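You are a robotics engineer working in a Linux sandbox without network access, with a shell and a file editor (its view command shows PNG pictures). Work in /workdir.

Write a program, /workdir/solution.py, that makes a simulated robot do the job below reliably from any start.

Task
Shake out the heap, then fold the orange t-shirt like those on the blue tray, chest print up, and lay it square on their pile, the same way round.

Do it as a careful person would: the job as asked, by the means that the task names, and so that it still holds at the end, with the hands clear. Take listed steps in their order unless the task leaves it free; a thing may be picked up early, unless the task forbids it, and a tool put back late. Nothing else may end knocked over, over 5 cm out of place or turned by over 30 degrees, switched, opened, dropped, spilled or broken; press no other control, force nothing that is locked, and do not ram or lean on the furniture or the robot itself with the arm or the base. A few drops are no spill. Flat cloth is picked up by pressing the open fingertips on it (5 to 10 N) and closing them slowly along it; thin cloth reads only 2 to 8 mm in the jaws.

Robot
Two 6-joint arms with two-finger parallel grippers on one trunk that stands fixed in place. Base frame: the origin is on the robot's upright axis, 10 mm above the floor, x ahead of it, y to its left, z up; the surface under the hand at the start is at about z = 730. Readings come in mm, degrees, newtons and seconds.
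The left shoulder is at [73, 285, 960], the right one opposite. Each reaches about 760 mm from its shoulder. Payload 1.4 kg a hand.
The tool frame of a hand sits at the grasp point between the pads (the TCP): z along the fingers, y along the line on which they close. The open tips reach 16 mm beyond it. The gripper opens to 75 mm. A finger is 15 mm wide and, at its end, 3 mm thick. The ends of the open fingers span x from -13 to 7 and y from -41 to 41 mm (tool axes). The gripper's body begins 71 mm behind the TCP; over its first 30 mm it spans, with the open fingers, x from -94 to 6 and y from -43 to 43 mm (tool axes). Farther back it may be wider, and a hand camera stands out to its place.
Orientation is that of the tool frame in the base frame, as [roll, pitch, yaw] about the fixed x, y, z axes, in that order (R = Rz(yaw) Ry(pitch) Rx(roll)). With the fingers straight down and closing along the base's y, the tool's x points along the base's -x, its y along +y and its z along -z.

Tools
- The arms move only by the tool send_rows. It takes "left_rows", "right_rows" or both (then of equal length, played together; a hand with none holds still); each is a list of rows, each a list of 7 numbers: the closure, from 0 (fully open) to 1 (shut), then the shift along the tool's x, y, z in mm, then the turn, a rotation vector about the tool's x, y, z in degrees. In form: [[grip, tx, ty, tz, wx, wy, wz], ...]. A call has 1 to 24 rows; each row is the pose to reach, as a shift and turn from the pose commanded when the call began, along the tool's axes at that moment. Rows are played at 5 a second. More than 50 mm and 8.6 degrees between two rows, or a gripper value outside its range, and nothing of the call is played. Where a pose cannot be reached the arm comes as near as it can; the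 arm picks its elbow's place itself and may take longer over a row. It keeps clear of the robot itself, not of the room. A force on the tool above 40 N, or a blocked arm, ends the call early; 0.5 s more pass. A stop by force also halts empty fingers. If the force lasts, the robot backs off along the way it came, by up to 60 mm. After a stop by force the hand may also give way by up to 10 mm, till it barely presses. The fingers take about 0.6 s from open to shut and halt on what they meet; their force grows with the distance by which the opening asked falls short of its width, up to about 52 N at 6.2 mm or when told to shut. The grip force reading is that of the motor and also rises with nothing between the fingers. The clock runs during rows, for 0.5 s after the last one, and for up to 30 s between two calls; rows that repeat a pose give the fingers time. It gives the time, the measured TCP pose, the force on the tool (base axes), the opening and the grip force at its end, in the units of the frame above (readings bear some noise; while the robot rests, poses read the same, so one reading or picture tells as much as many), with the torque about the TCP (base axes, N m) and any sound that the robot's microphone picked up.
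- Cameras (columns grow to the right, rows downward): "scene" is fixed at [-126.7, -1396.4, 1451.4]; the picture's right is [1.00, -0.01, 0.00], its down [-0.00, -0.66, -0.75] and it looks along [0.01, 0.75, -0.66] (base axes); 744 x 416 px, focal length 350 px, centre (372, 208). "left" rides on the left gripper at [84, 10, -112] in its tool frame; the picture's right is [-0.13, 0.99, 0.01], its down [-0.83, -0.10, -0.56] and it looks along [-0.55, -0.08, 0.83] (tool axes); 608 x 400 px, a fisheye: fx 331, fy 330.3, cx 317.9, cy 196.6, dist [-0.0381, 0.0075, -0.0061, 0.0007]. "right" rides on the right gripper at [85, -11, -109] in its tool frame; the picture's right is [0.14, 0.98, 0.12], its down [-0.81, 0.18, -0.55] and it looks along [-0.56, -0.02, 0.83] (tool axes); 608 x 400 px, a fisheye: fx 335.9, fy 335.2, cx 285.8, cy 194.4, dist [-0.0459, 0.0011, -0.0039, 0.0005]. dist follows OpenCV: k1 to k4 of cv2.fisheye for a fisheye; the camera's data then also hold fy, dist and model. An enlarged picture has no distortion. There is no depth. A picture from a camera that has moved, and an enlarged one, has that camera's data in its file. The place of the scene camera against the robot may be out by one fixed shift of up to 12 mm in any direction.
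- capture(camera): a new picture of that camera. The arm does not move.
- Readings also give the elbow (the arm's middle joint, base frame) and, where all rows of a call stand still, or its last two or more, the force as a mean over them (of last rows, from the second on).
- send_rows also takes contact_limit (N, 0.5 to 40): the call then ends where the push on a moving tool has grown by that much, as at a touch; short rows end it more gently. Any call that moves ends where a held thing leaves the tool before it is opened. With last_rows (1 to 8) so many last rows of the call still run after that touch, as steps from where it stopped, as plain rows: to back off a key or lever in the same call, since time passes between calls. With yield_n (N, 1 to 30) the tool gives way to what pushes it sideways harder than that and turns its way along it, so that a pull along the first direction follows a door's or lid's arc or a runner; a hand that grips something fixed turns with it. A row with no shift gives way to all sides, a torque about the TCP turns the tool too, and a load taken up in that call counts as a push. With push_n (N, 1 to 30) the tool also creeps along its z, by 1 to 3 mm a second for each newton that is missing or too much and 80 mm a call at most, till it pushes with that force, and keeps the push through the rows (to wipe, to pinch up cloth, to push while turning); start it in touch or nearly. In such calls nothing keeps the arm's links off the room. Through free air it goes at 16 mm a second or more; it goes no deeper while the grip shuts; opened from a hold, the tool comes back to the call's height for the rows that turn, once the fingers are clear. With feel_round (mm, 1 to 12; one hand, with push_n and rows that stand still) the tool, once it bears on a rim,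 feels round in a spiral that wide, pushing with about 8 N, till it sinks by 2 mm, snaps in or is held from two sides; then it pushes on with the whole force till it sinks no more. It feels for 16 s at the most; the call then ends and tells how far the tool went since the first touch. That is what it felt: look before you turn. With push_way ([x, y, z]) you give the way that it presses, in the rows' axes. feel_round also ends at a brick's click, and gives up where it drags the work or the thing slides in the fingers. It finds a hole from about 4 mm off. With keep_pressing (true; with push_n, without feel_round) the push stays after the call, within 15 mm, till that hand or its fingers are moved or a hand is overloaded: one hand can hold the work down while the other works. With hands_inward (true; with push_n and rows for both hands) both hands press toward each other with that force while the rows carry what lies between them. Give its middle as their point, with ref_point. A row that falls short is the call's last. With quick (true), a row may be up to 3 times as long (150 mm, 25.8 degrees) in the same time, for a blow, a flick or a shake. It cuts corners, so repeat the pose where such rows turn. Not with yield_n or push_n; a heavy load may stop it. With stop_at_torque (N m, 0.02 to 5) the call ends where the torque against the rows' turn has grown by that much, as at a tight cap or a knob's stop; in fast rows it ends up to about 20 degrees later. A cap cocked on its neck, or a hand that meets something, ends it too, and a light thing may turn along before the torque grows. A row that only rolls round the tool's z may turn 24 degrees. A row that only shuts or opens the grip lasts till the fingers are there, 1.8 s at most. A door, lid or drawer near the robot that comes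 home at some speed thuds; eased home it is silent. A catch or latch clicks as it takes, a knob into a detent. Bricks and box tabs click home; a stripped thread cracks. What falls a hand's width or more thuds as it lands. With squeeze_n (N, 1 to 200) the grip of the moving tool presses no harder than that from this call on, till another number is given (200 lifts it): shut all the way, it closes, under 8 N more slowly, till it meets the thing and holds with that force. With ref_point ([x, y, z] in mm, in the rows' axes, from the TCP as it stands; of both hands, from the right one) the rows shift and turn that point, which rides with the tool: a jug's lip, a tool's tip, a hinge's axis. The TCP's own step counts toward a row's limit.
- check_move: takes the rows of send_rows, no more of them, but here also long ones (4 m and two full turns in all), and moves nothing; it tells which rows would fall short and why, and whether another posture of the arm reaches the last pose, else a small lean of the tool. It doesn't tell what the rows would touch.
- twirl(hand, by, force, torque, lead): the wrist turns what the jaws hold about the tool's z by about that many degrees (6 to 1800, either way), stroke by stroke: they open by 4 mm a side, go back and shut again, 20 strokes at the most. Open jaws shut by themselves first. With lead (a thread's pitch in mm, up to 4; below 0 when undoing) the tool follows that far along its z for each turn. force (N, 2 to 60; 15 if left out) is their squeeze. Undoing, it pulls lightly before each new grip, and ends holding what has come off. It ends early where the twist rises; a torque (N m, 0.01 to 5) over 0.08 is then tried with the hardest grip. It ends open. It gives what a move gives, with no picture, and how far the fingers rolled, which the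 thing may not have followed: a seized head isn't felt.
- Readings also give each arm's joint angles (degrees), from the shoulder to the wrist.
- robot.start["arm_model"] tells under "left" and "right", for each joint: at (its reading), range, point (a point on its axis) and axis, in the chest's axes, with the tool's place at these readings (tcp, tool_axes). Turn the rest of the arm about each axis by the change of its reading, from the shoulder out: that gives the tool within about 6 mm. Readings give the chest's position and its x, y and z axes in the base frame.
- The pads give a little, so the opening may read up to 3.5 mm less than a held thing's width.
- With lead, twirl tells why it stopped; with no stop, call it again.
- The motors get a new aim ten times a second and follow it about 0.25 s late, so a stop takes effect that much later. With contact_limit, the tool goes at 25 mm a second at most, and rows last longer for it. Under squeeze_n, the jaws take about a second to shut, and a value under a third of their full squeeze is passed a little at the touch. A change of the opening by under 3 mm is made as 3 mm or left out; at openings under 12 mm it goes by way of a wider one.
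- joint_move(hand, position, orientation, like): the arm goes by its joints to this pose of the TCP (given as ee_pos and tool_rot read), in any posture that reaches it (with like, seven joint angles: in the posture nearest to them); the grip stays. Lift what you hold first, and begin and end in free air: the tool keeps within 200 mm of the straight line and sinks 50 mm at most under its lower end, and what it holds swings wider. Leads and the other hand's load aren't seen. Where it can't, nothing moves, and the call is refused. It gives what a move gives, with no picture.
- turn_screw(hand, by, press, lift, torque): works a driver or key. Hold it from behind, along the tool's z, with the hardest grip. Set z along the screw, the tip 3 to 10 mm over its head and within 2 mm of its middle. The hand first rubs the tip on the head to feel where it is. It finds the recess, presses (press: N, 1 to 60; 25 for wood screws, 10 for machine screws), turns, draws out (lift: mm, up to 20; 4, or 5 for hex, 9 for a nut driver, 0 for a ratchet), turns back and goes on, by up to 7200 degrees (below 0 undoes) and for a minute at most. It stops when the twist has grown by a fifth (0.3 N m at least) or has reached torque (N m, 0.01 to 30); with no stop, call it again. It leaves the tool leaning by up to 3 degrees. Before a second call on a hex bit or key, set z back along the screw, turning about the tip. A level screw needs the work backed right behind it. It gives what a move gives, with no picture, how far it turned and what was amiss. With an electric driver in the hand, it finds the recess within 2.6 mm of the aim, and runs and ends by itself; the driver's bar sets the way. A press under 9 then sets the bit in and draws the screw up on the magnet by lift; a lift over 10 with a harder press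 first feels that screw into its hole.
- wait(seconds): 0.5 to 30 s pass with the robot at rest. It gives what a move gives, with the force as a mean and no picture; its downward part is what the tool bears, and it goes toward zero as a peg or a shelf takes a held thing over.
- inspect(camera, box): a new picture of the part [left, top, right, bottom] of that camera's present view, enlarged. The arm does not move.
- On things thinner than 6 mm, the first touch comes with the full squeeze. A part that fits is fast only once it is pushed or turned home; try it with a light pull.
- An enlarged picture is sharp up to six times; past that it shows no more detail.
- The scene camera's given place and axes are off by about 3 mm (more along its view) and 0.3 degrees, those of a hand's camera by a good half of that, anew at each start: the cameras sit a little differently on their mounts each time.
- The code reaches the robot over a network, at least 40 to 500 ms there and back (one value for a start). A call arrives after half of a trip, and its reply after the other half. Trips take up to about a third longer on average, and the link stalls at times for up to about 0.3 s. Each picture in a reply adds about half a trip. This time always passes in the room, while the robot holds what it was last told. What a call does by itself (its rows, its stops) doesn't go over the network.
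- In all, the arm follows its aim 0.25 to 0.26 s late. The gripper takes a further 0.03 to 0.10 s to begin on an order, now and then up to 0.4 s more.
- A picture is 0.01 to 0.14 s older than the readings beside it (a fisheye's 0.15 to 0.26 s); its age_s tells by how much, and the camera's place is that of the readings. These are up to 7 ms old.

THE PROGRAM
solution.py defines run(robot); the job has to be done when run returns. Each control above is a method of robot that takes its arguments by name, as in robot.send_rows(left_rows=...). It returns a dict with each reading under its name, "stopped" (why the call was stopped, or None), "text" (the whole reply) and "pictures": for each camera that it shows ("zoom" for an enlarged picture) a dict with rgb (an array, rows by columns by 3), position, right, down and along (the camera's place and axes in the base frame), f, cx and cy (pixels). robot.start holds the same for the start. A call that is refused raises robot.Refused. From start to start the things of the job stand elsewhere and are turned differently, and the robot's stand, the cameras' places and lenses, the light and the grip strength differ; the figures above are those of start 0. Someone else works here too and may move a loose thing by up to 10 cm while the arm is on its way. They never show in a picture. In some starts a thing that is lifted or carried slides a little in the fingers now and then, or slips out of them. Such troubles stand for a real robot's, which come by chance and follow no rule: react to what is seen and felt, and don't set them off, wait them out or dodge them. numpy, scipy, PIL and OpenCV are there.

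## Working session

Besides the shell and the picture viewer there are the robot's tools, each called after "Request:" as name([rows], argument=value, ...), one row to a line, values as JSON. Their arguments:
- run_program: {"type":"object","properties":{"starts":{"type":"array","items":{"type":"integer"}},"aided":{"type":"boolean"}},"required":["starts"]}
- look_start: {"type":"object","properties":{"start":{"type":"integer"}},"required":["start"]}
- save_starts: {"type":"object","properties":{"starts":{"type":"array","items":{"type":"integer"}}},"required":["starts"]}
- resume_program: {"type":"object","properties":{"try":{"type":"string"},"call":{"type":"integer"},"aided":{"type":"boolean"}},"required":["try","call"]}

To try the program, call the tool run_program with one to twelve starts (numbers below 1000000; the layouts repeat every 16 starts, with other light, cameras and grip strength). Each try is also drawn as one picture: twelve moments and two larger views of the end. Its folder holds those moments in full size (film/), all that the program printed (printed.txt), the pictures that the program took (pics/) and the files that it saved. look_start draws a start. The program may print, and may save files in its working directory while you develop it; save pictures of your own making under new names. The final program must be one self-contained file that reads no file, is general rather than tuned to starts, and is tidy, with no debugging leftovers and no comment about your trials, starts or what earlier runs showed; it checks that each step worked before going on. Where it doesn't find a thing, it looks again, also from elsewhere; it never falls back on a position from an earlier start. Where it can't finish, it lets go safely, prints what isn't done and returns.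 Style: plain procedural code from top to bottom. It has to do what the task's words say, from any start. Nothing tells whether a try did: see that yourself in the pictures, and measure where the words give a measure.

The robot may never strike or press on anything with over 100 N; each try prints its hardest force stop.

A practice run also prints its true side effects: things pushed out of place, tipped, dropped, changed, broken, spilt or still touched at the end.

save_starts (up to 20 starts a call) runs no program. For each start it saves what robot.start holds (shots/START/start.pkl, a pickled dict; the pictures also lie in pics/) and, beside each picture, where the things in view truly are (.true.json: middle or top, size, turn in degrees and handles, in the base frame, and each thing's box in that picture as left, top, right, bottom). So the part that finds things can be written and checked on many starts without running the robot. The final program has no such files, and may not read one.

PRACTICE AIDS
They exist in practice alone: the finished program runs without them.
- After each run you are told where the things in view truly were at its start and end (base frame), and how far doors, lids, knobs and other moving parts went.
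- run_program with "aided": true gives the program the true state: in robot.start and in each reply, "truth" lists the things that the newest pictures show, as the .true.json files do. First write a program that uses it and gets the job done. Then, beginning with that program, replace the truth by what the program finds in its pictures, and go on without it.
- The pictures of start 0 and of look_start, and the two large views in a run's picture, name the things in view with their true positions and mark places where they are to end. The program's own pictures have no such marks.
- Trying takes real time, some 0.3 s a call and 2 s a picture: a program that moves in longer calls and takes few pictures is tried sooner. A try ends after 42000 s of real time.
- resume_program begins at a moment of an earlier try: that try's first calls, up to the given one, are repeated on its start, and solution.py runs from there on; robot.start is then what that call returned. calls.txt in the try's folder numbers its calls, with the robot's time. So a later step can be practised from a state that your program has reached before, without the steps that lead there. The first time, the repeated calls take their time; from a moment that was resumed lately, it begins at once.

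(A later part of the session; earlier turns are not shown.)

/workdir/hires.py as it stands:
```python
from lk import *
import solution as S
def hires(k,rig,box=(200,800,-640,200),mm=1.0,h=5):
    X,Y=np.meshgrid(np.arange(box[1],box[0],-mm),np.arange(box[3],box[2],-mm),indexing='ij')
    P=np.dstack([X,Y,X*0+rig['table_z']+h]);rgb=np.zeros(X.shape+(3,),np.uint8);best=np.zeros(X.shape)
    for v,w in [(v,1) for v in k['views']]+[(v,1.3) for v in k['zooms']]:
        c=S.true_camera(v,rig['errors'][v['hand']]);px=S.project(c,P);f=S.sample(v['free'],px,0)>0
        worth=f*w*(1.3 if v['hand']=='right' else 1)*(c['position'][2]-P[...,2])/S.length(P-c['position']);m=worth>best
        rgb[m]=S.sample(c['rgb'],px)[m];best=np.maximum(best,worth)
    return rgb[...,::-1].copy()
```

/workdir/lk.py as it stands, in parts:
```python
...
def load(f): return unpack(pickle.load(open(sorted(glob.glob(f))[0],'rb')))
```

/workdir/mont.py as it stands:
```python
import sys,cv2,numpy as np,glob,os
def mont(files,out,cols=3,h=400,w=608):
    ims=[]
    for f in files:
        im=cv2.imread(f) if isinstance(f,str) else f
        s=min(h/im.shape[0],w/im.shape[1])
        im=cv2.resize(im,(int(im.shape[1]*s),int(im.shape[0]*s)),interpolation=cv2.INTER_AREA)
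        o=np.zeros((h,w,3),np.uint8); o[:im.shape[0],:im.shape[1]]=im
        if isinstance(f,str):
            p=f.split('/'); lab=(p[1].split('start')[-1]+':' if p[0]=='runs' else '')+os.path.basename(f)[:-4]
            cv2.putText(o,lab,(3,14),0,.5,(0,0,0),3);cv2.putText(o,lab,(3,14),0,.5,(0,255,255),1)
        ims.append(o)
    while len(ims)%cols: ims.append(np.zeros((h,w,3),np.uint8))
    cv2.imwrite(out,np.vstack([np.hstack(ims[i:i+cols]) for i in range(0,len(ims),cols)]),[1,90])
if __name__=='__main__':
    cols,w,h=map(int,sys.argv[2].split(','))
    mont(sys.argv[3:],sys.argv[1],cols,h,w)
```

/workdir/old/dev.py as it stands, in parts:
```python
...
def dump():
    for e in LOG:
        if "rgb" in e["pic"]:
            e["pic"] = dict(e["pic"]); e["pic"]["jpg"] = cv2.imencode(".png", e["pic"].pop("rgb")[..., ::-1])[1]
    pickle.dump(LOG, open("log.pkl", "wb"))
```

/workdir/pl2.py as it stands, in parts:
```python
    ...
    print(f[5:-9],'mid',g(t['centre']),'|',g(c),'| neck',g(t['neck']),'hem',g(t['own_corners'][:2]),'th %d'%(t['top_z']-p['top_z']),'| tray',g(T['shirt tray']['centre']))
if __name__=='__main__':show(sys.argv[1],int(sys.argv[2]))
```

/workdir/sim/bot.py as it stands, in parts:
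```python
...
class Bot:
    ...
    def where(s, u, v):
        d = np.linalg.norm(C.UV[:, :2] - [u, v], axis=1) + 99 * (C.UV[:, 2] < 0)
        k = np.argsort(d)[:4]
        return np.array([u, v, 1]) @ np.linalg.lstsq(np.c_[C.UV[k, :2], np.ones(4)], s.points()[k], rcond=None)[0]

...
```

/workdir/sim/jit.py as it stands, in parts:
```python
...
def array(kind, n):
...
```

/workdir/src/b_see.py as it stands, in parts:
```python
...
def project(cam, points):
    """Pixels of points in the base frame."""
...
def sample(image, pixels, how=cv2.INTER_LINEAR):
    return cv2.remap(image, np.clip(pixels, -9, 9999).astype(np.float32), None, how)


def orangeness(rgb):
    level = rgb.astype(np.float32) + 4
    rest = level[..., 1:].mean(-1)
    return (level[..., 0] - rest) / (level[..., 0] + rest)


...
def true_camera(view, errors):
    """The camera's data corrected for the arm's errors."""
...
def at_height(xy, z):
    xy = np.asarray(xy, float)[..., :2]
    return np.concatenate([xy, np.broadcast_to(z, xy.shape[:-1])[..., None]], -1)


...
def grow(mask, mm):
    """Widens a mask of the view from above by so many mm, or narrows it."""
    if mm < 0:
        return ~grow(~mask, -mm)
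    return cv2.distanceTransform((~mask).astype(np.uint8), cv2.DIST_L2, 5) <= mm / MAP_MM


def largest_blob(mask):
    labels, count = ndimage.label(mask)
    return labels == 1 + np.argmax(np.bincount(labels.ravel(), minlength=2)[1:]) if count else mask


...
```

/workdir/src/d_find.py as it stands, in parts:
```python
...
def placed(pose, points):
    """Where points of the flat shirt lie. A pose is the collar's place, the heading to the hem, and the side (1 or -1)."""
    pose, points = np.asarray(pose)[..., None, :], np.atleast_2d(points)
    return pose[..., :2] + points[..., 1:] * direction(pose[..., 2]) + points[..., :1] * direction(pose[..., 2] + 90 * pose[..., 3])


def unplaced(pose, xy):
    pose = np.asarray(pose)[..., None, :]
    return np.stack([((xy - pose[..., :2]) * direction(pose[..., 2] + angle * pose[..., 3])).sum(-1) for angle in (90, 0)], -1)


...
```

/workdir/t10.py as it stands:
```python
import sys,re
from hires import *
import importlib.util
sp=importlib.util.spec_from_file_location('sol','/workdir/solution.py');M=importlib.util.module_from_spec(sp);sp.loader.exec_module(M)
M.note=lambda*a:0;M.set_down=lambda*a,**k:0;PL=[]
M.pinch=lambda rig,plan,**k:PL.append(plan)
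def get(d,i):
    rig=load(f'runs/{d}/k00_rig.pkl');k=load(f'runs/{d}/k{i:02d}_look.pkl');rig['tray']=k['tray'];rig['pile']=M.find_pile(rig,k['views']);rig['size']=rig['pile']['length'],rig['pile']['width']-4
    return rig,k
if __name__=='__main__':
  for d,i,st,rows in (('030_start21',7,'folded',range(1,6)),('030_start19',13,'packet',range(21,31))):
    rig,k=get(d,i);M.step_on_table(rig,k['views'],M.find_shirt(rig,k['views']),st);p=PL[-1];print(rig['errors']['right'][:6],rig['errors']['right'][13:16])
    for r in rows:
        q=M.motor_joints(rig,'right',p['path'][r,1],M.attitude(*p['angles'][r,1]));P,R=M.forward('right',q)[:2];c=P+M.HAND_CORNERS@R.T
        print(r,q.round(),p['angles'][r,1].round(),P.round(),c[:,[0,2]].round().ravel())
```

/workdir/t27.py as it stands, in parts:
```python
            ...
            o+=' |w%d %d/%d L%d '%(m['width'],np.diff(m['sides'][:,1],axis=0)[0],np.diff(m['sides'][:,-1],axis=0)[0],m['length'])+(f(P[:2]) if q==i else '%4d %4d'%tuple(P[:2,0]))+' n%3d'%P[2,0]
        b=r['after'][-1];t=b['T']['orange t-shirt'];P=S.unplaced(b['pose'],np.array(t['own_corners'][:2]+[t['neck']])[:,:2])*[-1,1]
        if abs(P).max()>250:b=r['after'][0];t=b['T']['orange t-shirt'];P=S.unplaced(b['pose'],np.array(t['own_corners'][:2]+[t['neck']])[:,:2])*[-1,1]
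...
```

```bash
cd /workdir && export OMP_NUM_THREADS=1 && cat > t28.py <<'E'
"""dataset for the judge: left views of bare pile and stack"""
from t10 import *
import pickle
O=[]
for run in('033','034'):
    for r in pickle.load(open(f'v/lay{run}.pkl','rb')):
        rig=load(f"runs/{r['d']}/k00_rig.pkl");rig.pop('reply',0);rig['pile']=r['pile'];L=[]
        for j in range(3):
            try:k=load(f"runs/{r['d']}/k{r['i']+j:02d}_look.pkl")
            except Exception:break
            L.append(dict(view=k['views'][4],tray=k['tray'],T=k['truth']))
        O.append(dict(n=int(r['d'][9:]),i=r['i'],d=r['d'],rig=rig,L=L,pk=r['pk']))
pickle.dump(O,open('v/jd.pkl','wb'))
E
python3 t28.py; cat > jd.py <<'E'
from t10 import *
import pickle
from mont import mont
O=[o for o in pickle.load(open('v/jd.pkl','rb')) if len(o['L'])==3 and (o['n'],o['i']) not in((51,31),(54,67),(62,42),(62,57),(40,66),(62,77))]
X,Y=np.meshgrid(np.arange(-200,200.),np.arange(-50,400.))
def crop(o,j,h):
    rig=o['rig'];v=o['L'][j]['view'];c=M.true_camera(v,rig['errors']['left']);pose=rig['pile']['pose']
    P=M.at_height(M.placed(pose,np.c_[X.ravel(),Y.ravel()]),rig['table_z']+h).reshape(X.shape+(3,));px=M.project(c,P)
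    return M.sample(c['rgb'],px),M.sample(v['free'],px,0)>0,np.r_[M.unplaced(pose,c['position'][:2])[0],c['position'][2]-rig['table_z']]
def mask(rgb):return M.largest_blob(M.ndimage.binary_fill_holes(M.orangeness(cv2.blur(rgb,(3,3)))>0.2))
tr=lambda o,q:M.unplaced(o['rig']['pile']['pose'],np.atleast_2d(q)[:,:2])
E
cat > t29.py <<'E'
from jd import *
P=[[],[],[]]
def prof(m):
    return np.r_[[X[m&(abs(Y-y)<25)].min() for y in(60,130,220,300)],[X[m&(abs(Y-y)<25)].max() for y in(60,130,220,300)],Y[m].min(),Y[m&(abs(X)<40)].min(),Y[m].max()]
for o in O:
    for j,h in enumerate((36,56,54)):
        rgb,fr,cam=crop(o,j,h);m=mask(rgb);P[j].append(prof(m))
    print(o['n'],'%2d'%o['i'],'cam',*['%4d'%x for x in cam],'hid',(M.grow(m,6)&~fr).sum(),'pk %d %d'%(o['pk']['width'],o['pk']['length']),'pile %d %d'%(o['rig']['pile']['width'],o['rig']['pile']['length']),'%d %d'%(P[0][-1][4]-P[0][-1][0],P[0][-1][-1]-P[0][-1][-3]),'|',*['%3d'%x for x in (P[2][-1]-P[0][-1])*[-1,-1,-1,-1,1,1,1,1,-1,-1,1]],'|tray',(o['L'][2]['tray']-o['L'][0]['tray'])[:3])
for p in P:print(np.median(p,0),np.std(p,0).round())
E
python3 t29.py
```

```text
30 12 cam   29  232  591 hid 0 pk 271 330 pile 274 339 284 348 |  15  18  18   5   5  11  19  18  -8  -7  14 |tray [ 0.   3.  -0.9]
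32 18 cam    4  218  629 hid 0 pk 268 346 pile 270 340 285 347 |   9   6  -5  -6  -2   5  20  19   6   1   3 |tray [ 0.   1.  -0.6]
36 14 cam   16  223  616 hid 0 pk 271 330 pile 268 340 281 348 |  19  18  17   8   5  11  17  13  12   9   5 |tray [ 0. -1.  0.]
36 35 cam   11  188  619 hid 0 pk 274 337 pile 270 339 280 347 |  19  18  16  -2   3   9  18  15   8   1  10 |tray [ 1.  -1.   0.3]
36 51 cam   14  197  620 hid 0 pk 266 341 pile 270 340 281 348 |  23  23  18   6  -3  -1   6   8   8   6  19 |tray [ 0.  -1.  -0.3]
36 67 cam   11  189  621 hid 0 pk 282 335 pile 270 338 279 348 |  17  22  15   4  10   7  13  10  15  15  10 |tray [ 2.  -2.  -0.9]
40 19 cam   22  163  615 hid 0 pk 276 336 pile 270 343 283 349 |  17  15  10  -1  -2   3  13  12   1  -2  10 |tray [2. 1. 0.]
41 19 cam    7  177  619 hid 0 pk 266 334 pile 273 342 286 352 |   6   5   2  -5  -1   3   5   5   7   2   1 |tray [0.  1.  0.3]
41 36 cam    8  201  619 hid 0 pk 265 331 pile 274 341 287 351 |   7   9   6  -5  -4   0   9  12  -1  -2   5 |tray [0.  2.  0.6]
42 14 cam   12  228  610 hid 511 pk 275 333 pile 272 341 286 351 |  23  20  17   9  -4   1   6   6   6   1  -3 |tray [0. 0. 0.]
42 37 cam   12  236  612 hid 802 pk 278 344 pile 273 341 286 350 |   6  18  22  14  -2   7  15  10  12  14  13 |tray [0. 0. 0.]
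42 82 cam    7  234  613 hid 446 pk 290 330 pile 272 337 285 349 |  16  18  25  19  12  14  19  15   7  16   6 |tray [ 0.  -1.  -0.3]
43 11 cam   11  237  630 hid 0 pk 262 331 pile 271 339 281 348 |  12  11   8  -5  -3  -4   9  15  -5  -6   6 |tray [0. 0. 0.]
44 12 cam   18  227  607 hid 0 pk 269 333 pile 272 340 284 349 |  20   9  -6  -4  12  16  26  32  15  24  -3 |tray [ 0.   0.  -0.6]
44 31 cam   17  251  605 hid 0 pk 266 336 pile 272 340 285 350 |  12  14  12   3  -3  -2  10  14  -3  -1   6 |tray [ 0. -1.  0.]
46 17 cam   29  230  590 hid 0 pk 271 331 pile 268 340 283 349 |  25  20  11   2  -3  -2   5   6  -1   6  -3 |tray [0. 0. 0.]
46 32 cam   27  226  591 hid 0 pk 276 332 pile 271 339 283 347 |  18  19  15   6  -5  -2   4   3  -1   8  15 |tray [0. 0. 0.]
49 16 cam    7  211  610 hid 345 pk 267 329 pile 273 337 274 346 |  10  12  11   4   9  -3   3   4   3  -7   7 |tray [1. 0. 0.]
51 17 cam   13  182  627 hid 306 pk 276 342 pile 269 340 283 348 |  15  45  47  26  -4   0   6   6   2  -3  26 |tray [ 1.   1.  -0.3]
51 63 cam   11  154  625 hid 1344 pk 273 341 pile 268 340 282 349 |  10  17  22  10  -4   0   7   6  -2  -5  21 |tray [0. 1. 0.]
50 39 cam   15  163  613 hid 0 pk 292 338 pile 272 340 284 349 |  17  22  26  21  16  23  26  18  11   6  11 |tray [ 5.  -3.   0.3]
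50 60 cam    9  176  613 hid 0 pk 272 343 pile 273 338 283 346 |   3   3   3  -3  12  21  23  19  -4  -5  16 |tray [1. 0. 0.]
52 12 cam    9  215  616 hid 0 pk 270 342 pile 271 344 283 349 |  18  15   9  -3  -2   4  20  20   9   5   8 |tray [ 0.   0.  -0.3]
52 51 cam    9  195  622 hid 0 pk 268 334 pile 272 338 284 346 |  15  12  12   4  -3  -3  -3  -1  12  20  16 |tray [ 1.  -1.  -0.3]
53 24 cam    9  232  619 hid 0 pk 276 334 pile 270 342 283 351 |  -3  -1   5   2   8   5   7   2  -7  -8   8 |tray [0. 0. 0.]
54 24 cam   13  229  618 hid 0 pk 272 343 pile 271 339 286 351 |  19  17   9  -1  11  20  28  24   1  -3  10 |tray [ 0.  -1.   0.6]
54 40 cam    9  236  616 hid 0 pk 280 333 pile 270 340 285 350 |  21  28  21   6  -4   0  11  12  -7  -5  11 |tray [-2.  0.  0.]
54 85 cam    9  231  617 hid 0 pk 264 334 pile 268 340 286 350 |   7  11  15   7  -3   7  12  12  -8  -8  14 |tray [1.  0.  0.3]
55 18 cam   33  284  625 hid 0 pk 280 333 pile 268 342 284 350 |  11  12  13   6   4  10  14   6  -9  -8   9 |tray [ 0. -1.  0.]
56 13 cam   14  153  611 hid 0 pk 271 327 pile 273 339 283 347 |  -7  -1   4  -6  14  16  17  11  -5  -4   9 |tray [2. 0. 0.]
58 20 cam    7  221  619 hid 279 pk 274 338 pile 269 340 284 351 |  25  25  16   4  14  16  19   9   5   0  13 |tray [3. 0. 0.]
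58 53 cam    3  240  617 hid 0 pk 267 337 pile 268 340 284 350 |   4   5   6  -4  11  15  19  15   5  14   9 |tray [ 0.   2.  -0.6]
58 71 cam    6  228  617 hid 7 pk 281 332 pile 270 338 283 347 |   4   5  14  14  14  19  18  11  -2   1  10 |tray [2.  0.  0.6]
60 12 cam   10  231  607 hid 0 pk 292 332 pile 274 342 286 352 |   4   5   6  -3  16  18  20  17   1  -5   7 |tray [0. 2. 0.]
60 36 cam   11  238  609 hid 0 pk 280 332 pile 273 341 286 351 |  -2  -1  -3  -5  16  19  22  19   7   6   2 |tray [0. 2. 0.]
60 56 cam    6  242  609 hid 0 pk 286 338 pile 275 341 286 350 |   4   9   8   4  13  19  17  16   6   6   6 |tray [-1.   2.  -0.3]
60 71 cam    9  238  610 hid 0 pk 283 340 pile 273 341 287 348 |  -3   0   7   0   2   9  13  11   7   6  16 |tray [ 0. -2.  0.]
61 15 cam   25  205  623 hid 0 pk 284 337 pile 269 340 281 348 |  18  15  15   6   6   7  13  10  14  14   6 |tray [0. 0. 0.]
61 28 cam   20  169  624 hid 0 pk 282 343 pile 267 340 281 346 |  23  29  26  21  -3  -3   5   6  15  25  24 |tray [ 2. -1.  0.]
61 41 cam   20  186  624 hid 0 pk 289 338 pile 268 337 281 344 |  14  15  25  25  16  18  23  22  28  37   7 |tray [-4. -3.  0.]
61 54 cam   18  189  622 hid 0 pk 270 340 pile 269 336 281 342 |  -6  -5   7  10   2   5   5  -1  23  22  11 |tray [ 1.   1.  -0.3]
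62 12 cam   26  234  590 hid 990 pk 291 339 pile 276 339 246 347 |  14  16  21  14  39  17  22  18  -4  -8  21 |tray [0. 0. 0.]
62 58 cam   26  233  585 hid 951 pk 283 332 pile 277 339 287 349 |  35  31  26  16  -3  17  25  18  -8  -7  15 |tray [ 2.  -1.  -0.3]
63 21 cam   11  202  612 hid 0 pk 278 333 pile 272 341 285 350 |   8  15  15  14   5   2  13  10   8  -2   1 |tray [ 0.  -1.  -0.3]
67 30 cam   12  192  626 hid 155 pk 282 337 pile 271 341 284 350 |   2   4  16  12  -2   4   7   4  -1  -6  17 |tray [0.  0.  0.3]
67 42 cam    9  187  626 hid 397 pk 271 341 pile 272 339 284 348 |   4   6  13  11  -3  -3   7   9   0  -7  22 |tray [0. 0. 0.]
[-144.5 -143.  -135.  -133.   139.   136.   132.   133.    -6.     3.   343. ] [2. 2. 1. 1. 6. 1. 2. 2. 1. 1. 2.]
[-152.  -152.  -145.5 -138.   137.   134.   131.5  132.   -11.    -0.5  358. ] [10. 10.  9.  7.  8.  8.  7.  6.  9. 10.  7.]
[-157.  -157.  -148.  -138.   140.   142.   145.5  145.   -10.     2.5  352. ] [ 9. 10.  9.  8.  7.  8.  8.  7.  8. 10.  7.]
```

```bash
cd /workdir && export OMP_NUM_THREADS=1 && cat > t30.py <<'E'
from jd import *
def feat(rgb,a,b,dark=True):
    m=cv2.erode(mask(rgb).astype(np.float32),np.ones((7,7)));g=np.log(rgb[...,0]+4.)
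    B=lambda s:cv2.GaussianBlur(g*m,(0,0),s)/(cv2.GaussianBlur(m,(0,0),s)+1e-3)
    return ((B(a)-B(b))*m).astype(np.float32)
C=[[crop(o,j,h)[0] for j,h in enumerate((40,58,56))] for o in O]
N=np.array([[tr(o,o['L'][j]['T']['orange t-shirt']['neck'])[0] for j in(1,2)] for o in O])
pickle.dump((C,N,[(o['n'],o['i']) for o in O]),open('v/crops.pkl','wb'))
if __name__=='__main__':
  ims=[]
  for o,c,n in list(zip(O,C,N))[::2]:
    row=[]
    for j in(0,2):
        im=np.dstack([np.clip(128+700*feat(c[j],1.5,8),0,255).astype(np.uint8)]*3)[10:200,20:380].copy()
        if j:cv2.circle(im,(int(n[1,0]+180),int(n[1,1]+40)),3,(0,0,255),-1)
        cv2.putText(im,f"{o['n']}:{o['i']}",(3,14),0,.5,(0,255,255),1);ims.append(im)
  mont(ims,'v/m.jpg',6,170,322)
E
python3 t30.py
```

```text
(no output)
```

View /workdir/v/m.jpg

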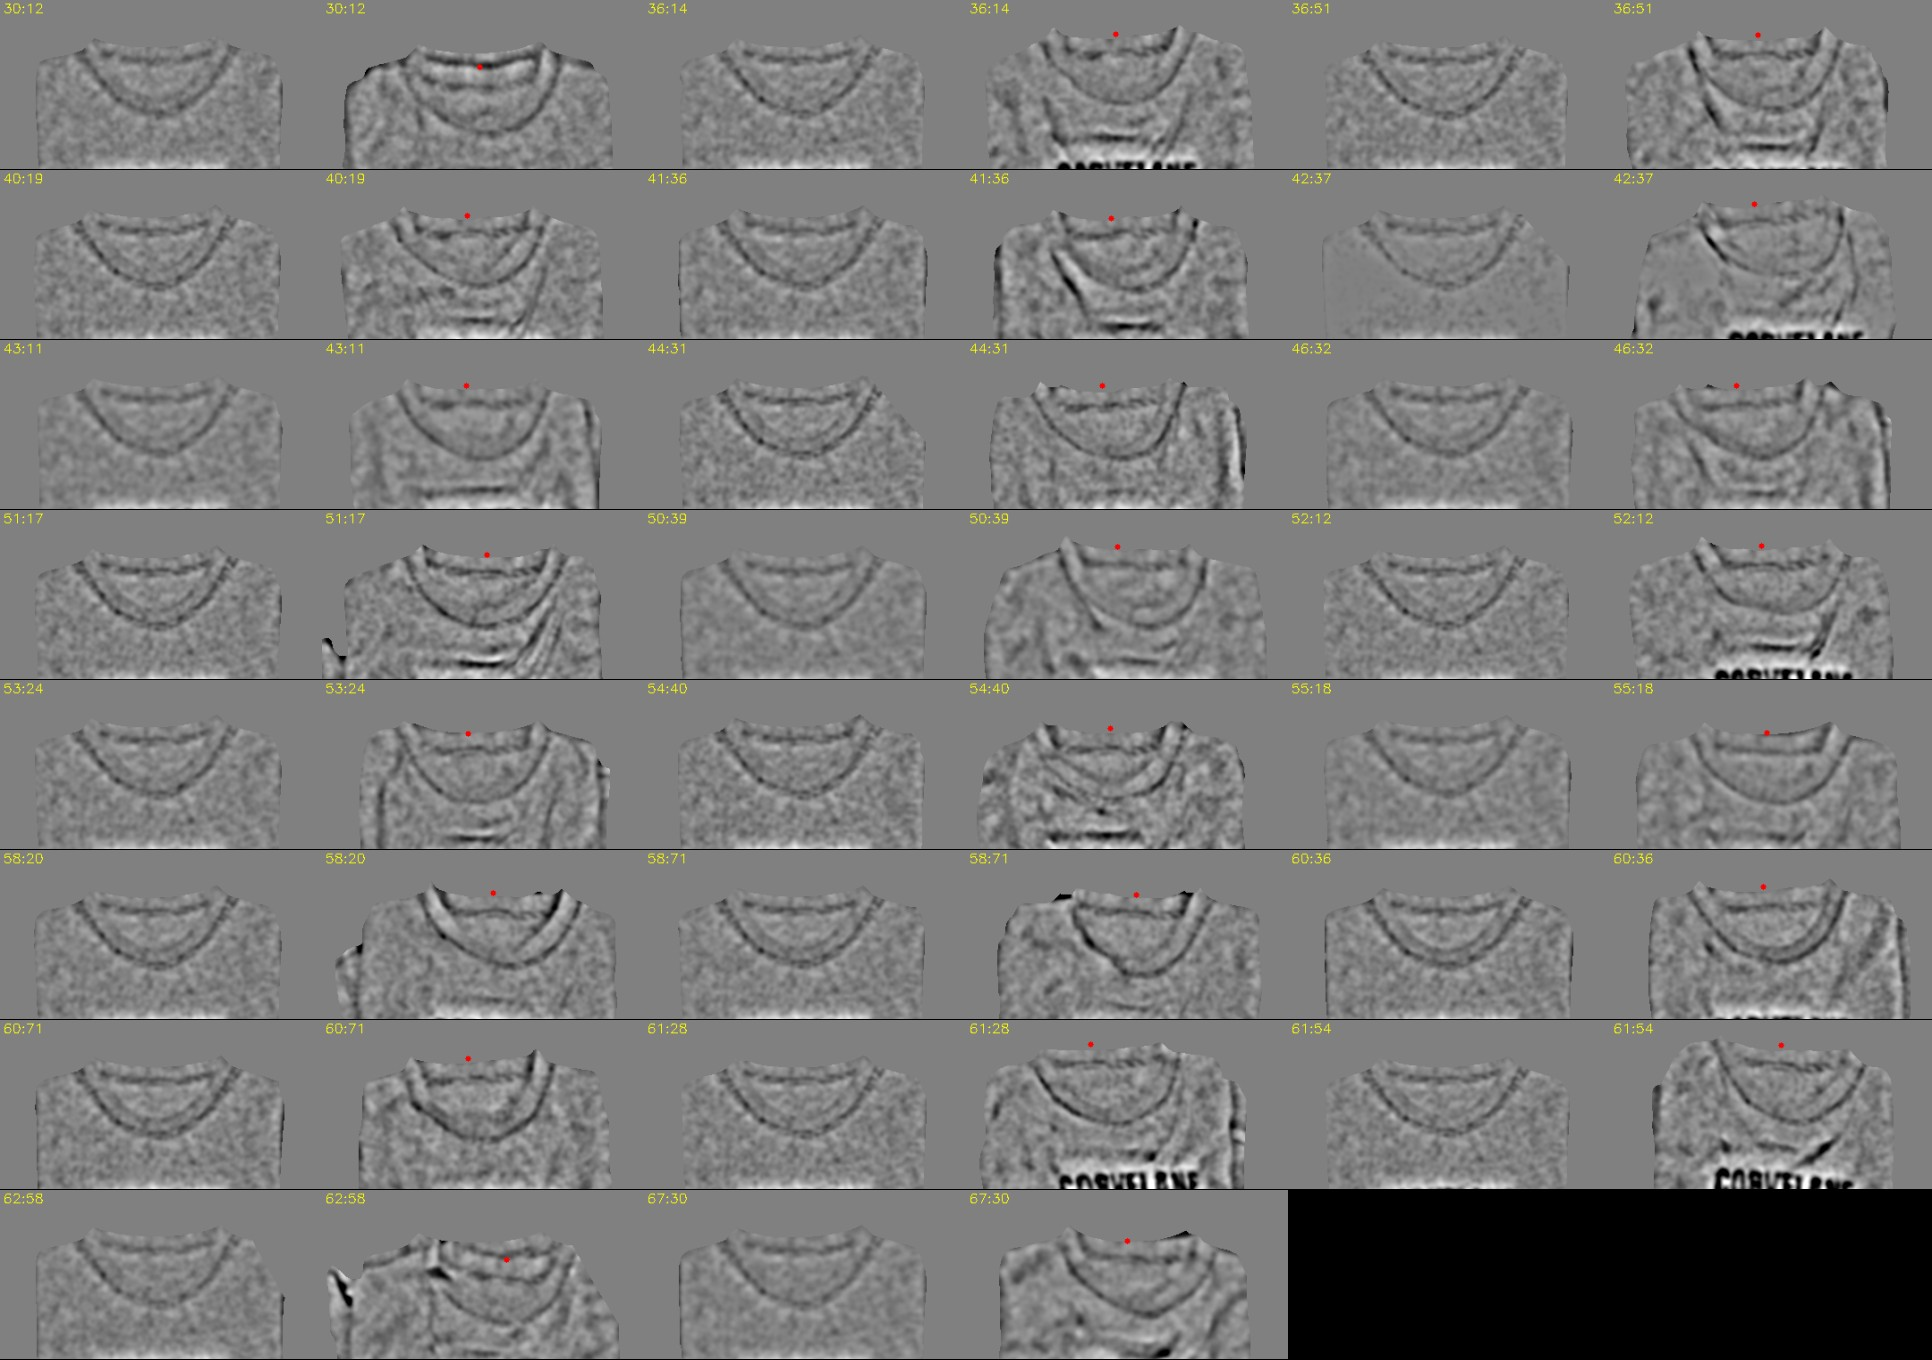

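```bash
cd /workdir && export OMP_NUM_THREADS=1 && cat > t31.py <<'E'
from t10 import *
import pickle
C,N,K=pickle.load(open('v/crops.pkl','rb'))
def mask(rgb):return M.largest_blob(M.ndimage.binary_fill_holes(M.orangeness(cv2.blur(rgb,(3,3)))>0.2))
MK=[[mask(x) for x in c] for c in C]
def feat(rgb,m,a,b,clip,ch):
    g=np.log(rgb@np.float32(ch)+4);d=cv2.GaussianBlur(g,(0,0),a)-cv2.GaussianBlur(g,(0,0),b)
    return np.tanh(d/clip)*cv2.erode(m.astype(np.float32),np.ones((13,13)))
def find(t,f,ang):
    best=(-9,)
    for a in ang:
        T=cv2.warpAffine(t,cv2.getRotationMatrix2D((200,70),a,1),(400,450))[50:155,100:300]
        r=cv2.matchTemplate(f[5:205,40:360],T,cv2.TM_CCORR_NORMED);y,x=np.unravel_index(r.argmax(),r.shape)
        best=max(best,(r.max(),x-60,y-45,a))
    return best
for a,b,clip,ch,ang in [(2,6,.03,[1,0,0],[0]),(3,7,.02,[1,0,0],[0]),(3,7,.02,[.5,.5,0],[0]),(2,6,.03,[1,0,0],[-10,-5,0,5,10]),(3,7,.02,[1,0,0],[-10,-5,0,5,10]),(3,7,.05,[1,0,0],[-10,-5,0,5,10]),(2.5,7,.02,[.5,.5,0],[-10,-5,0,5,10]),(4,10,.02,[1,0,0],[-8,0,8])]:
    R=[]
    for c,mk in zip(C,MK):
        F=[feat(x,m,a,b,clip,ch) for x,m in zip(c,mk)];R.append([find(F[0],F[j],ang) for j in(1,2)])
    R=np.array(R);E=R[...,1:3]-N;E-=(med:=np.median(E,(0,1)))
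    print(a,b,clip,ch,len(ang),'bias',med,'sd',E.std(0).ravel(),'max',abs(E).max(0).ravel(),'>15:',(abs(E).max(-1)>15).sum(0),'score',np.percentile(R[:,1,0]*100,[0,10,50]))
E
python3 t31.py
```

```text
2 6 0.03 [1, 0, 0] 1 bias [16.  -7.4] sd [14.5  5.  11.2  7.5] max [71.5 22.3 41.5 29.5] >15: [5 7] score [16.6 24.3 34.6]
3 7 0.02 [1, 0, 0] 1 bias [15.5 -7.4] sd [14.4  5.4 11.4  6.3] max [70.9 21.3 40.9 24.4] >15: [8 7] score [21.1 27.3 40.6]
3 7 0.02 [0.5, 0.5, 0] 1 bias [16.  -7.4] sd [14.8  4.6 11.8 10.9] max [71.5 19.2 41.5 57.4] >15: [7 8] score [20.4 27.1 36.7]
2 6 0.03 [1, 0, 0] 5 bias [16.9 -7.4] sd [17.2  4.1  9.2  6.6] max [95.3 13.5 28.1 26.4] >15: [4 7] score [17.3 24.8 37.5]
3 7 0.02 [1, 0, 0] 5 bias [16.3 -7.5] sd [17.   3.6 12.3  6.4] max [94.8 12.5 41.7 24.4] >15: [6 8] score [21.1 28.6 43.7]
3 7 0.05 [1, 0, 0] 5 bias [16.1 -7.4] sd [18.1  5.8 12.2  6.6] max [94.6 29.3 47.8 24.4] >15: [5 5] score [22.9 34.3 44.7]
2.5 7 0.02 [0.5, 0.5, 0] 5 bias [17.2 -7.4] sd [15.6  8.1 11.5  5.8] max [76.7 43.7 39.7 29.5] >15: [9 8] score [19.3 26.  38.4]
4 10 0.02 [1, 0, 0] 3 bias [15.8 -7.5] sd [16.1  8.1 14.5  7.4] max [72.3 43.8 52.2 23.3] >15: [8 9] score [27.7 34.9 49.5]
```

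```bash
cd /workdir && export OMP_NUM_THREADS=1 && cat > t32.py <<'E'
from t10 import *
import pickle
from mont import mont
C,N,K=pickle.load(open('v/crops.pkl','rb'))
def mask(rgb):return M.largest_blob(M.ndimage.binary_fill_holes(M.orangeness(cv2.blur(rgb,(3,3)))>0.2))
MK=[[mask(x) for x in c] for c in C]
def feat(rgb,m,a,b,clip,s):
    g=np.log(rgb[...,0]+4.);d=cv2.GaussianBlur(g,(0,0),b)-cv2.GaussianBlur(g,(0,0),a)
    return cv2.GaussianBlur(np.clip(d/clip,0,1)*cv2.erode(m.astype(np.float32),np.ones((9,9))),(0,0),s)
t=np.linspace(-1,1,31)
def arcs(skews,tilts,p):
    G=np.stack(np.meshgrid(np.arange(-60,61,3.),np.arange(-12,60,3.),[68,74,80,86],[60,68,76,84],skews,tilts),-1).reshape(-1,6)
    mid,top,half,depth,skew,tilt=G.T[...,None];u=np.sin(t*.9)/np.sin(.9);sag=1-abs(u)**p
    return G,((top+depth*sag+tilt*u+50).round().astype(int)*400+(mid+half*u+skew*sag+200).round().astype(int))
for a,b,clip,s,skews,tilts,p in [(1.5,5,.04,1.5,[0],[0],2),(1.5,5,.04,1.5,[0],[-8,0,8],2),(1.5,5,.04,1.5,[-6,4,14],[-8,0,8],2),(1.5,5,.04,2.5,[0],[-8,0,8],2.3),(1.2,4,.025,1.5,[0],[-8,0,8],2.3),(1.5,5,.04,1.5,[0],[-8,0,8],2.3)]:
    G,I=arcs(skews,tilts,p);R=[];B=[]
    for c,mk in zip(C,MK):
        sc=[feat(x,m,a,b,clip,s).astype(np.float32).ravel()[I].mean(1) for x,m in zip(c,mk)];R.append([np.r_[G[q.argmax()],q.max()*100] for q in sc]);B.append(I[sc[2].argmax()])
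    R=np.array(R);E=R[:,1:,:2]-N;E-=(med:=np.median(E,(0,1)))
    print(a,b,clip,s,len(skews),len(tilts),p,'bare',R[:,0].mean(0),R[:,0,:2].std(0),'top',R[:,2].mean(0),'bias',med,'sd',E.std(0).ravel(),'max',abs(E).max(0).ravel(),'>15:',(abs(E).max(-1)>15).sum(0))
ims=[]
for q in np.argsort(-abs(E[:,1]).max(-1))[:18]:
    im=C[q][2][...,::-1].astype(np.float32);im=np.clip(im+2*(cv2.GaussianBlur(im,(0,0),1)-cv2.GaussianBlur(im,(0,0),8)).mean(-1,keepdims=True),0,255).astype(np.uint8).copy()
    for i in B[q][::2]:cv2.circle(im,(int(i%400),int(i//400)),1,(255,255,255),-1)
    cv2.circle(im,(int(N[q,1,0]+200),int(N[q,1,1]+50)),3,(0,0,255),-1);cv2.putText(im,'%d:%d '%K[q]+str(E[q,1].round()),(3,14),0,.5,(0,255,255),1);ims.append(im[:200])
mont(ims,'v/m.jpg',4,200,400)
E
python3 t32.py
```

```text
1.5 5 0.04 1.5 1 1 2 bare [-6.3 26.9 81.3 61.   0.   0.  59.6] [1.6 3. ] top [ 1.9 28.4 79.2 62.6  0.   0.  56.6] bias [10.7 18. ] sd [12.9  6.7 12.  10.1] max [61.2 19.8 31.  41.1] >15: [ 8 12]
1.5 5 0.04 1.5 1 3 2 bare [-7.2 27.4 80.9 60.5  0.   1.4 60.3] [3.7 2.7] top [-0.3 29.4 78.8 62.1  0.   3.3 58.2] bias [ 7.2 17.6] sd [11.7  6.5 11.2 10.2] max [51.7 20.3 28.7 41.5] >15: [ 6 12]
1.5 5 0.04 1.5 3 3 2 bare [-8.6 28.  80.3 60.3  3.8  1.  61.2] [3.6 2.2] top [-1.6 30.5 80.  61.9 10.7 -2.4 63.1] bias [ 8.  18.5] sd [11.6  7.3  9.2 10.6] max [55.5 20.  28.1 43.7] >15: [7 8]
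1.5 5 0.04 2.5 1 3 2.3 bare [-7.8 26.3 80.  60.   0.   2.3 52. ] [2.7 1.3] top [-1.4 28.2 80.4 61.4  0.   6.6 51.2] bias [ 6.4 16.6] sd [12.1  6.3 10.   9.5] max [53.9 18.2 26.7 39.9] >15: [ 7 11]
1.2 4 0.025 1.5 1 3 2.3 bare [-7.6 26.2 80.  60.   0.   1.9 66.6] [2.9 1.4] top [-0.7 26.3 80.3 61.7  0.   5.9 65.4] bias [ 6.5 16.6] sd [12.6  7.1  9.8  9.2] max [51.  21.3 26.6 28.7] >15: [ 8 13]
1.5 5 0.04 1.5 1 3 2.3 bare [-7.4 26.2 80.  60.   0.   1.9 61.1] [2.6 1.3] top [-1.1 27.  80.  61.7  0.   5.9 60. ] bias [ 6.4 16.6] sd [12.2  6.5  9.5 10.8] max [53.9 18.3 26.7 40. ] >15: [ 7 11]
```

View /workdir/v/m.jpg

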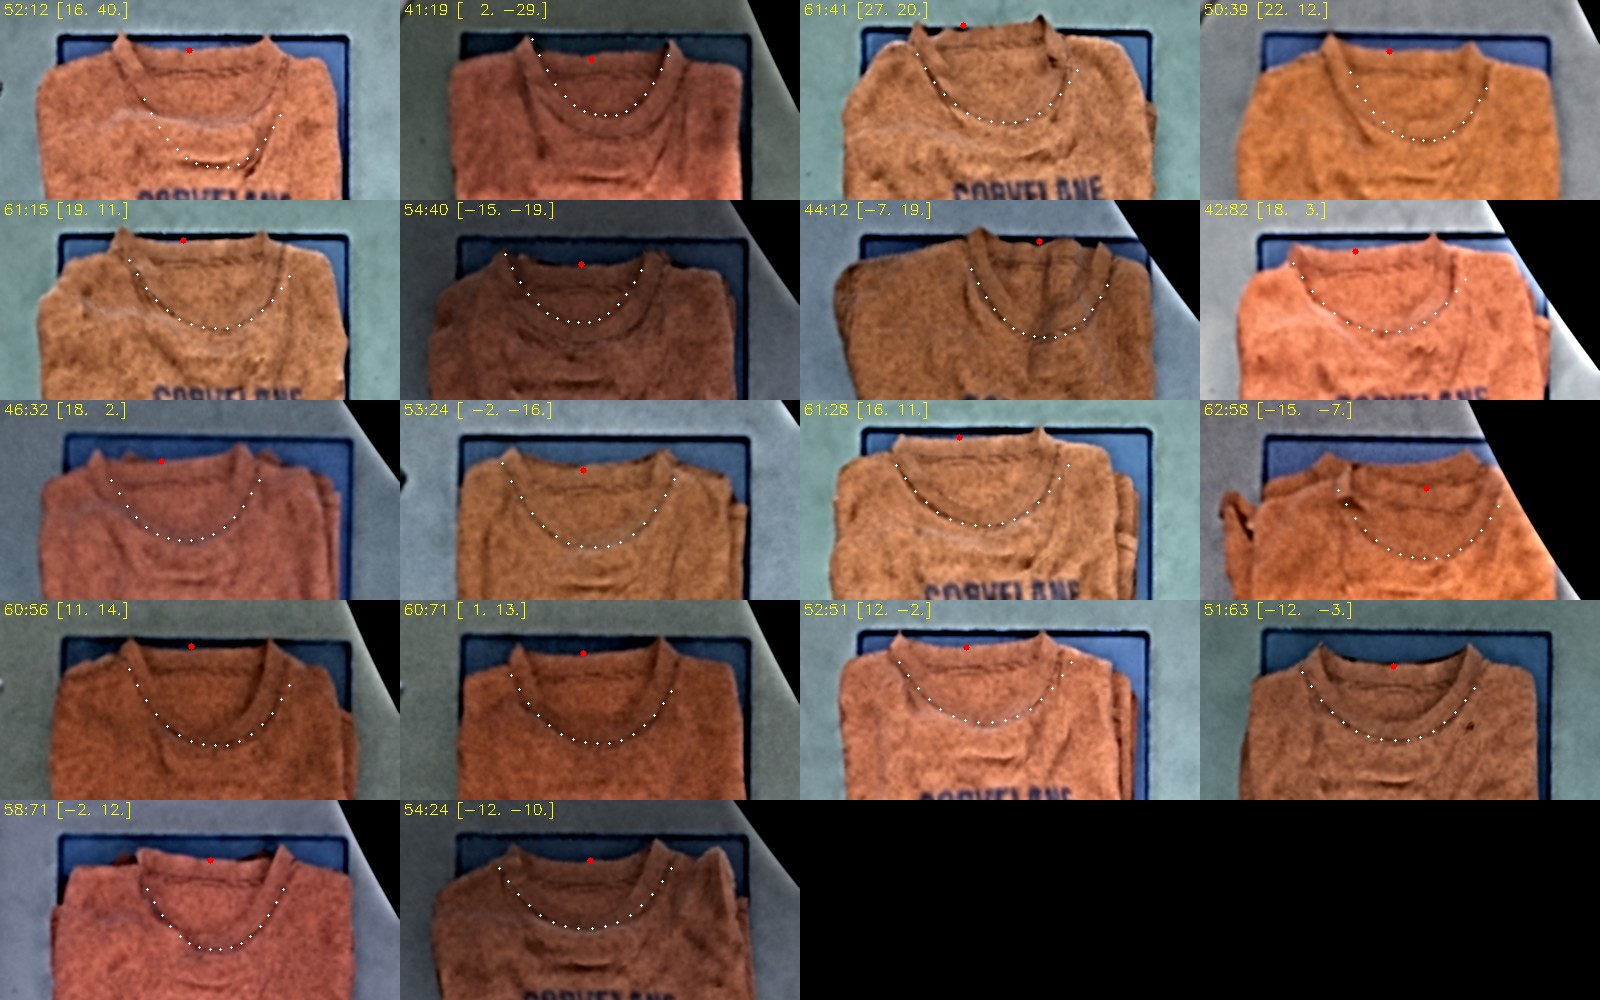

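```bash
cd /workdir && export OMP_NUM_THREADS=1 && sed -n '1,/return G,/p' t32.py > t33.py && cat >> t33.py <<'E'
import itertools
X,Y=np.meshgrid(np.arange(-200,200.),np.arange(-50,400.))
G,I=arcs([-6,4,14],[0],2);keep=G[:,1]<48;G,I=G[keep],I[keep]
def F(rgb,m):
    a=G[feat(rgb,m,1.5,5,.04,1.5).astype(np.float32).ravel()[I].mean(1).argmax()]
    tint=cv2.GaussianBlur(M.orangeness(rgb),(0,0),1.4);red=cv2.GaussianBlur(rgb[...,0]*1.,(0,0),1.4)
    p=(cv2.erode(m.astype(np.uint8),np.ones((21,21)))>0)&(tint<.62*np.median(tint[m]))&(red<np.median(red[m]))&(Y>120)
    top=np.where(m.any(0),m.argmax(0),200)-50.;sh=m&(abs(Y-55)<20)
    bump=M.ndimage.gaussian_filter1d(top,12)-M.ndimage.gaussian_filter1d(top,2);bump=np.clip(bump,0,6)*(top<15)
    pair=bump[80:190,None]+bump[210:320]-abs(np.arange(210,320)-np.arange(80,190)[:,None]-143)*.15;i,j=np.unravel_index(pair.argmax(),pair.shape)
    return [a[0],X[p].mean(),np.polyfit(X[p],Y[p],1)[0]*100,X[sh].min(),X[sh].max(),X[m&(Y<25)].mean(),(i+80+j+210)/2-200,X[m].min()+X[m].max(),Y[p].mean(),a[1],Y[m].min()]
A=np.array([[F(x,m) for x,m in zip(c,mk)] for c,mk in zip(C,MK)]);D=A[:,1:]-A[:,:1];print('bare',A[:,0].mean(0),A[:,0].std(0))
names='arc print slant left right topc tips box py ay top'.split();pickle.dump(D,open('v/D.pkl','wb'))
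for tgt,pool in((0,range(8)),(1,range(8,11))):
  for n in(1,2,3,4):
    R=[]
    for S in itertools.combinations(pool,n):
        Z=np.c_[D[...,S].reshape(-1,n),np.ones(2*len(D))];w=np.linalg.lstsq(Z,N[...,tgt].ravel(),rcond=None)[0];e=(Z@w).reshape(-1,2)-N[...,tgt]
        R.append((e.std().round(1),e.std(0),abs(e).max(0),[names[s] for s in S],w.round(2).tolist()))
    for r in sorted(R,key=lambda r:r[0])[:(6 if n==1 else 3)]:print(*r)
print(N.std(0))
E
python3 t33.py
```

```text
bare [  -7.6   -5.7   -0.7 -143.7  136.3    0.6   -7.2   -5.8  169.7   28.2   -4.7] [1.9 1.  0.6 1.6 7.7 7.2 2.8 2.6 1.4 1.9 0.9]
10.9 [12.3  9.2] [68.2 38.5] ['tips'] [1.03, -8.1]
11.2 [12.  10.4] [59.2 36.3] ['arc'] [0.98, -14.45]
11.7 [10.4 10.2] [41.1 23.1] ['slant'] [2.82, -13.61]
16.5 [16.5 16.2] [53.6 41.8] ['print'] [0.63, -15.54]
16.9 [17.  16.7] [61.6 42.1] ['box'] [0.48, -5.62]
17.6 [17.5 17.7] [61.8 52.4] ['left'] [0.45, -3.98]
9.5 [10.   8.2] [47.7 26.4] ['arc', 'slant'] [0.62, 1.6, -15.16]
9.9 [10.6  8. ] [55.2 27.6] ['slant', 'tips'] [1.4, 0.67, -10.76]
10.0 [11.6  8.2] [63.9 28.4] ['arc', 'tips'] [0.5, 0.61, -11.28]
9.2 [9.6 7.8] [49.3 27.4] ['arc', 'slant', 'topc'] [0.6, 1.62, 0.2, -14.21]
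9.2 [10.2  7.3] [53.2 21.1] ['arc', 'slant', 'tips'] [0.43, 1.23, 0.36, -13.15]
9.5 [10.1  8.2] [49.3 24.9] ['arc', 'print', 'slant'] [0.67, -0.09, 1.58, -14.41]
8.9 [9.  7.7] [47.1 24.2] ['arc', 'slant', 'right', 'topc'] [0.62, 1.7, -0.32, 0.32, -12.54]
9.0 [10.   7.3] [52.1 19.5] ['arc', 'slant', 'right', 'tips'] [0.41, 1.21, -0.19, 0.41, -12.17]
9.0 [9.9 7.1] [53.4 22.5] ['arc', 'slant', 'topc', 'tips'] [0.45, 1.31, 0.15, 0.29, -12.78]
5.2 [4.9 5.5] [14.2 15.7] ['top'] [1.42, 13.84]
6.4 [6.  6.5] [16.7 15.7] ['py'] [0.98, 8.34]
7.8 [6.9 8.3] [20.4 22.9] ['ay'] [0.92, 9.54]
4.5 [4.3 4.5] [10.6 12.8] ['py', 'top'] [0.42, 0.95, 12.22]
4.9 [4.7 5.1] [13.5 13.6] ['ay', 'top'] [0.26, 1.15, 13.32]
5.9 [5.7 6.1] [18.  16.6] ['py', 'ay'] [0.72, 0.34, 9.01]
4.4 [4.3 4.4] [11.5 12.2] ['py', 'ay', 'top'] [0.36, 0.12, 0.88, 12.19]
[[18.3 13. ]
 [17.9 12.7]]
```

```bash
cd /workdir && export OMP_NUM_THREADS=1 && cat > t34.py <<'E'
from t10 import *
import pickle,itertools
C,N,K=pickle.load(open('v/crops.pkl','rb'));D=pickle.load(open('v/D.pkl','rb'))
names='arc print slant left right topc tips box py ay top'.split()
for j in(0,1):
  for S in ([2],[2,7],[2,3],[2,5],[2,1],[2,1,7],[2,3,4],[2,6],[2,0],[0,2,6]):
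    Z=np.c_[D[:,j,S],np.ones(len(D))];w=np.linalg.lstsq(Z,N[:,j,0],rcond=None)[0];e=Z@w-N[:,j,0];print(j,[names[s] for s in S],w.round(2).tolist(),e.std().round(1),abs(e).max().round())
print(D.mean(0));print(np.median(D[20:],0))
E
python3 t34.py
```

```text
0 ['slant'] [2.89, -8.03] 10.4 35.0
0 ['slant', 'box'] [2.84, 0.04, -7.67] 10.4 35.0
0 ['slant', 'left'] [2.93, -0.06, -8.57] 10.4 35.0
0 ['slant', 'topc'] [2.91, 0.3, -6.43] 9.7 37.0
0 ['slant', 'print'] [2.67, 0.41, -11.33] 9.4 28.0
0 ['slant', 'print', 'box'] [2.75, 0.45, -0.08, -12.3] 9.4 28.0
0 ['slant', 'left', 'right'] [2.93, -0.04, -0.06, -8.19] 10.4 34.0
0 ['slant', 'tips'] [2.26, 0.3, -7.86] 10.1 42.0
0 ['slant', 'arc'] [2.07, 0.42, -10.96] 9.8 41.0
0 ['arc', 'slant', 'tips'] [0.39, 2.03, 0.04, -10.74] 9.8 42.0
1 ['slant'] [4.12, -23.88] 8.9 20.0
1 ['slant', 'box'] [3.97, 0.16, -22.65] 8.7 21.0
1 ['slant', 'left'] [4.09, 0.09, -22.72] 8.9 21.0
1 ['slant', 'topc'] [4.08, 0.21, -22.98] 8.6 20.0
1 ['slant', 'print'] [3.86, 0.28, -26.84] 8.4 19.0
1 ['slant', 'print', 'box'] [3.81, 0.26, 0.07, -26.01] 8.3 20.0
1 ['slant', 'left', 'right'] [4.1, 0.09, -0.01, -22.63] 8.9 21.0
1 ['slant', 'tips'] [2.39, 0.56, -17.46] 7.5 25.0
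1 ['slant', 'arc'] [2.77, 0.43, -21.2] 7.7 16.0
1 ['arc', 'slant', 'tips'] [0.29, 1.95, 0.41, -17.42] 7.0 21.0
[[  6.8   8.   -0.1  -9.1   3.4  -5.3  -0.7  -8.2  -3.   -7.7  -6.4]
 [  5.1  13.9   3.6 -11.5   5.2  -3.7  -0.3  -4.3  -1.4   0.4  -4.4]]
[[12.  11.4  1.4 -1.5  2.5 -5.3  1.2 -1.  -2.3 -6.  -6. ]
 [ 9.  15.4  4.6 -7.5  6.5 -3.4  0.5  0.5  0.9  1.5 -3.5]]
```

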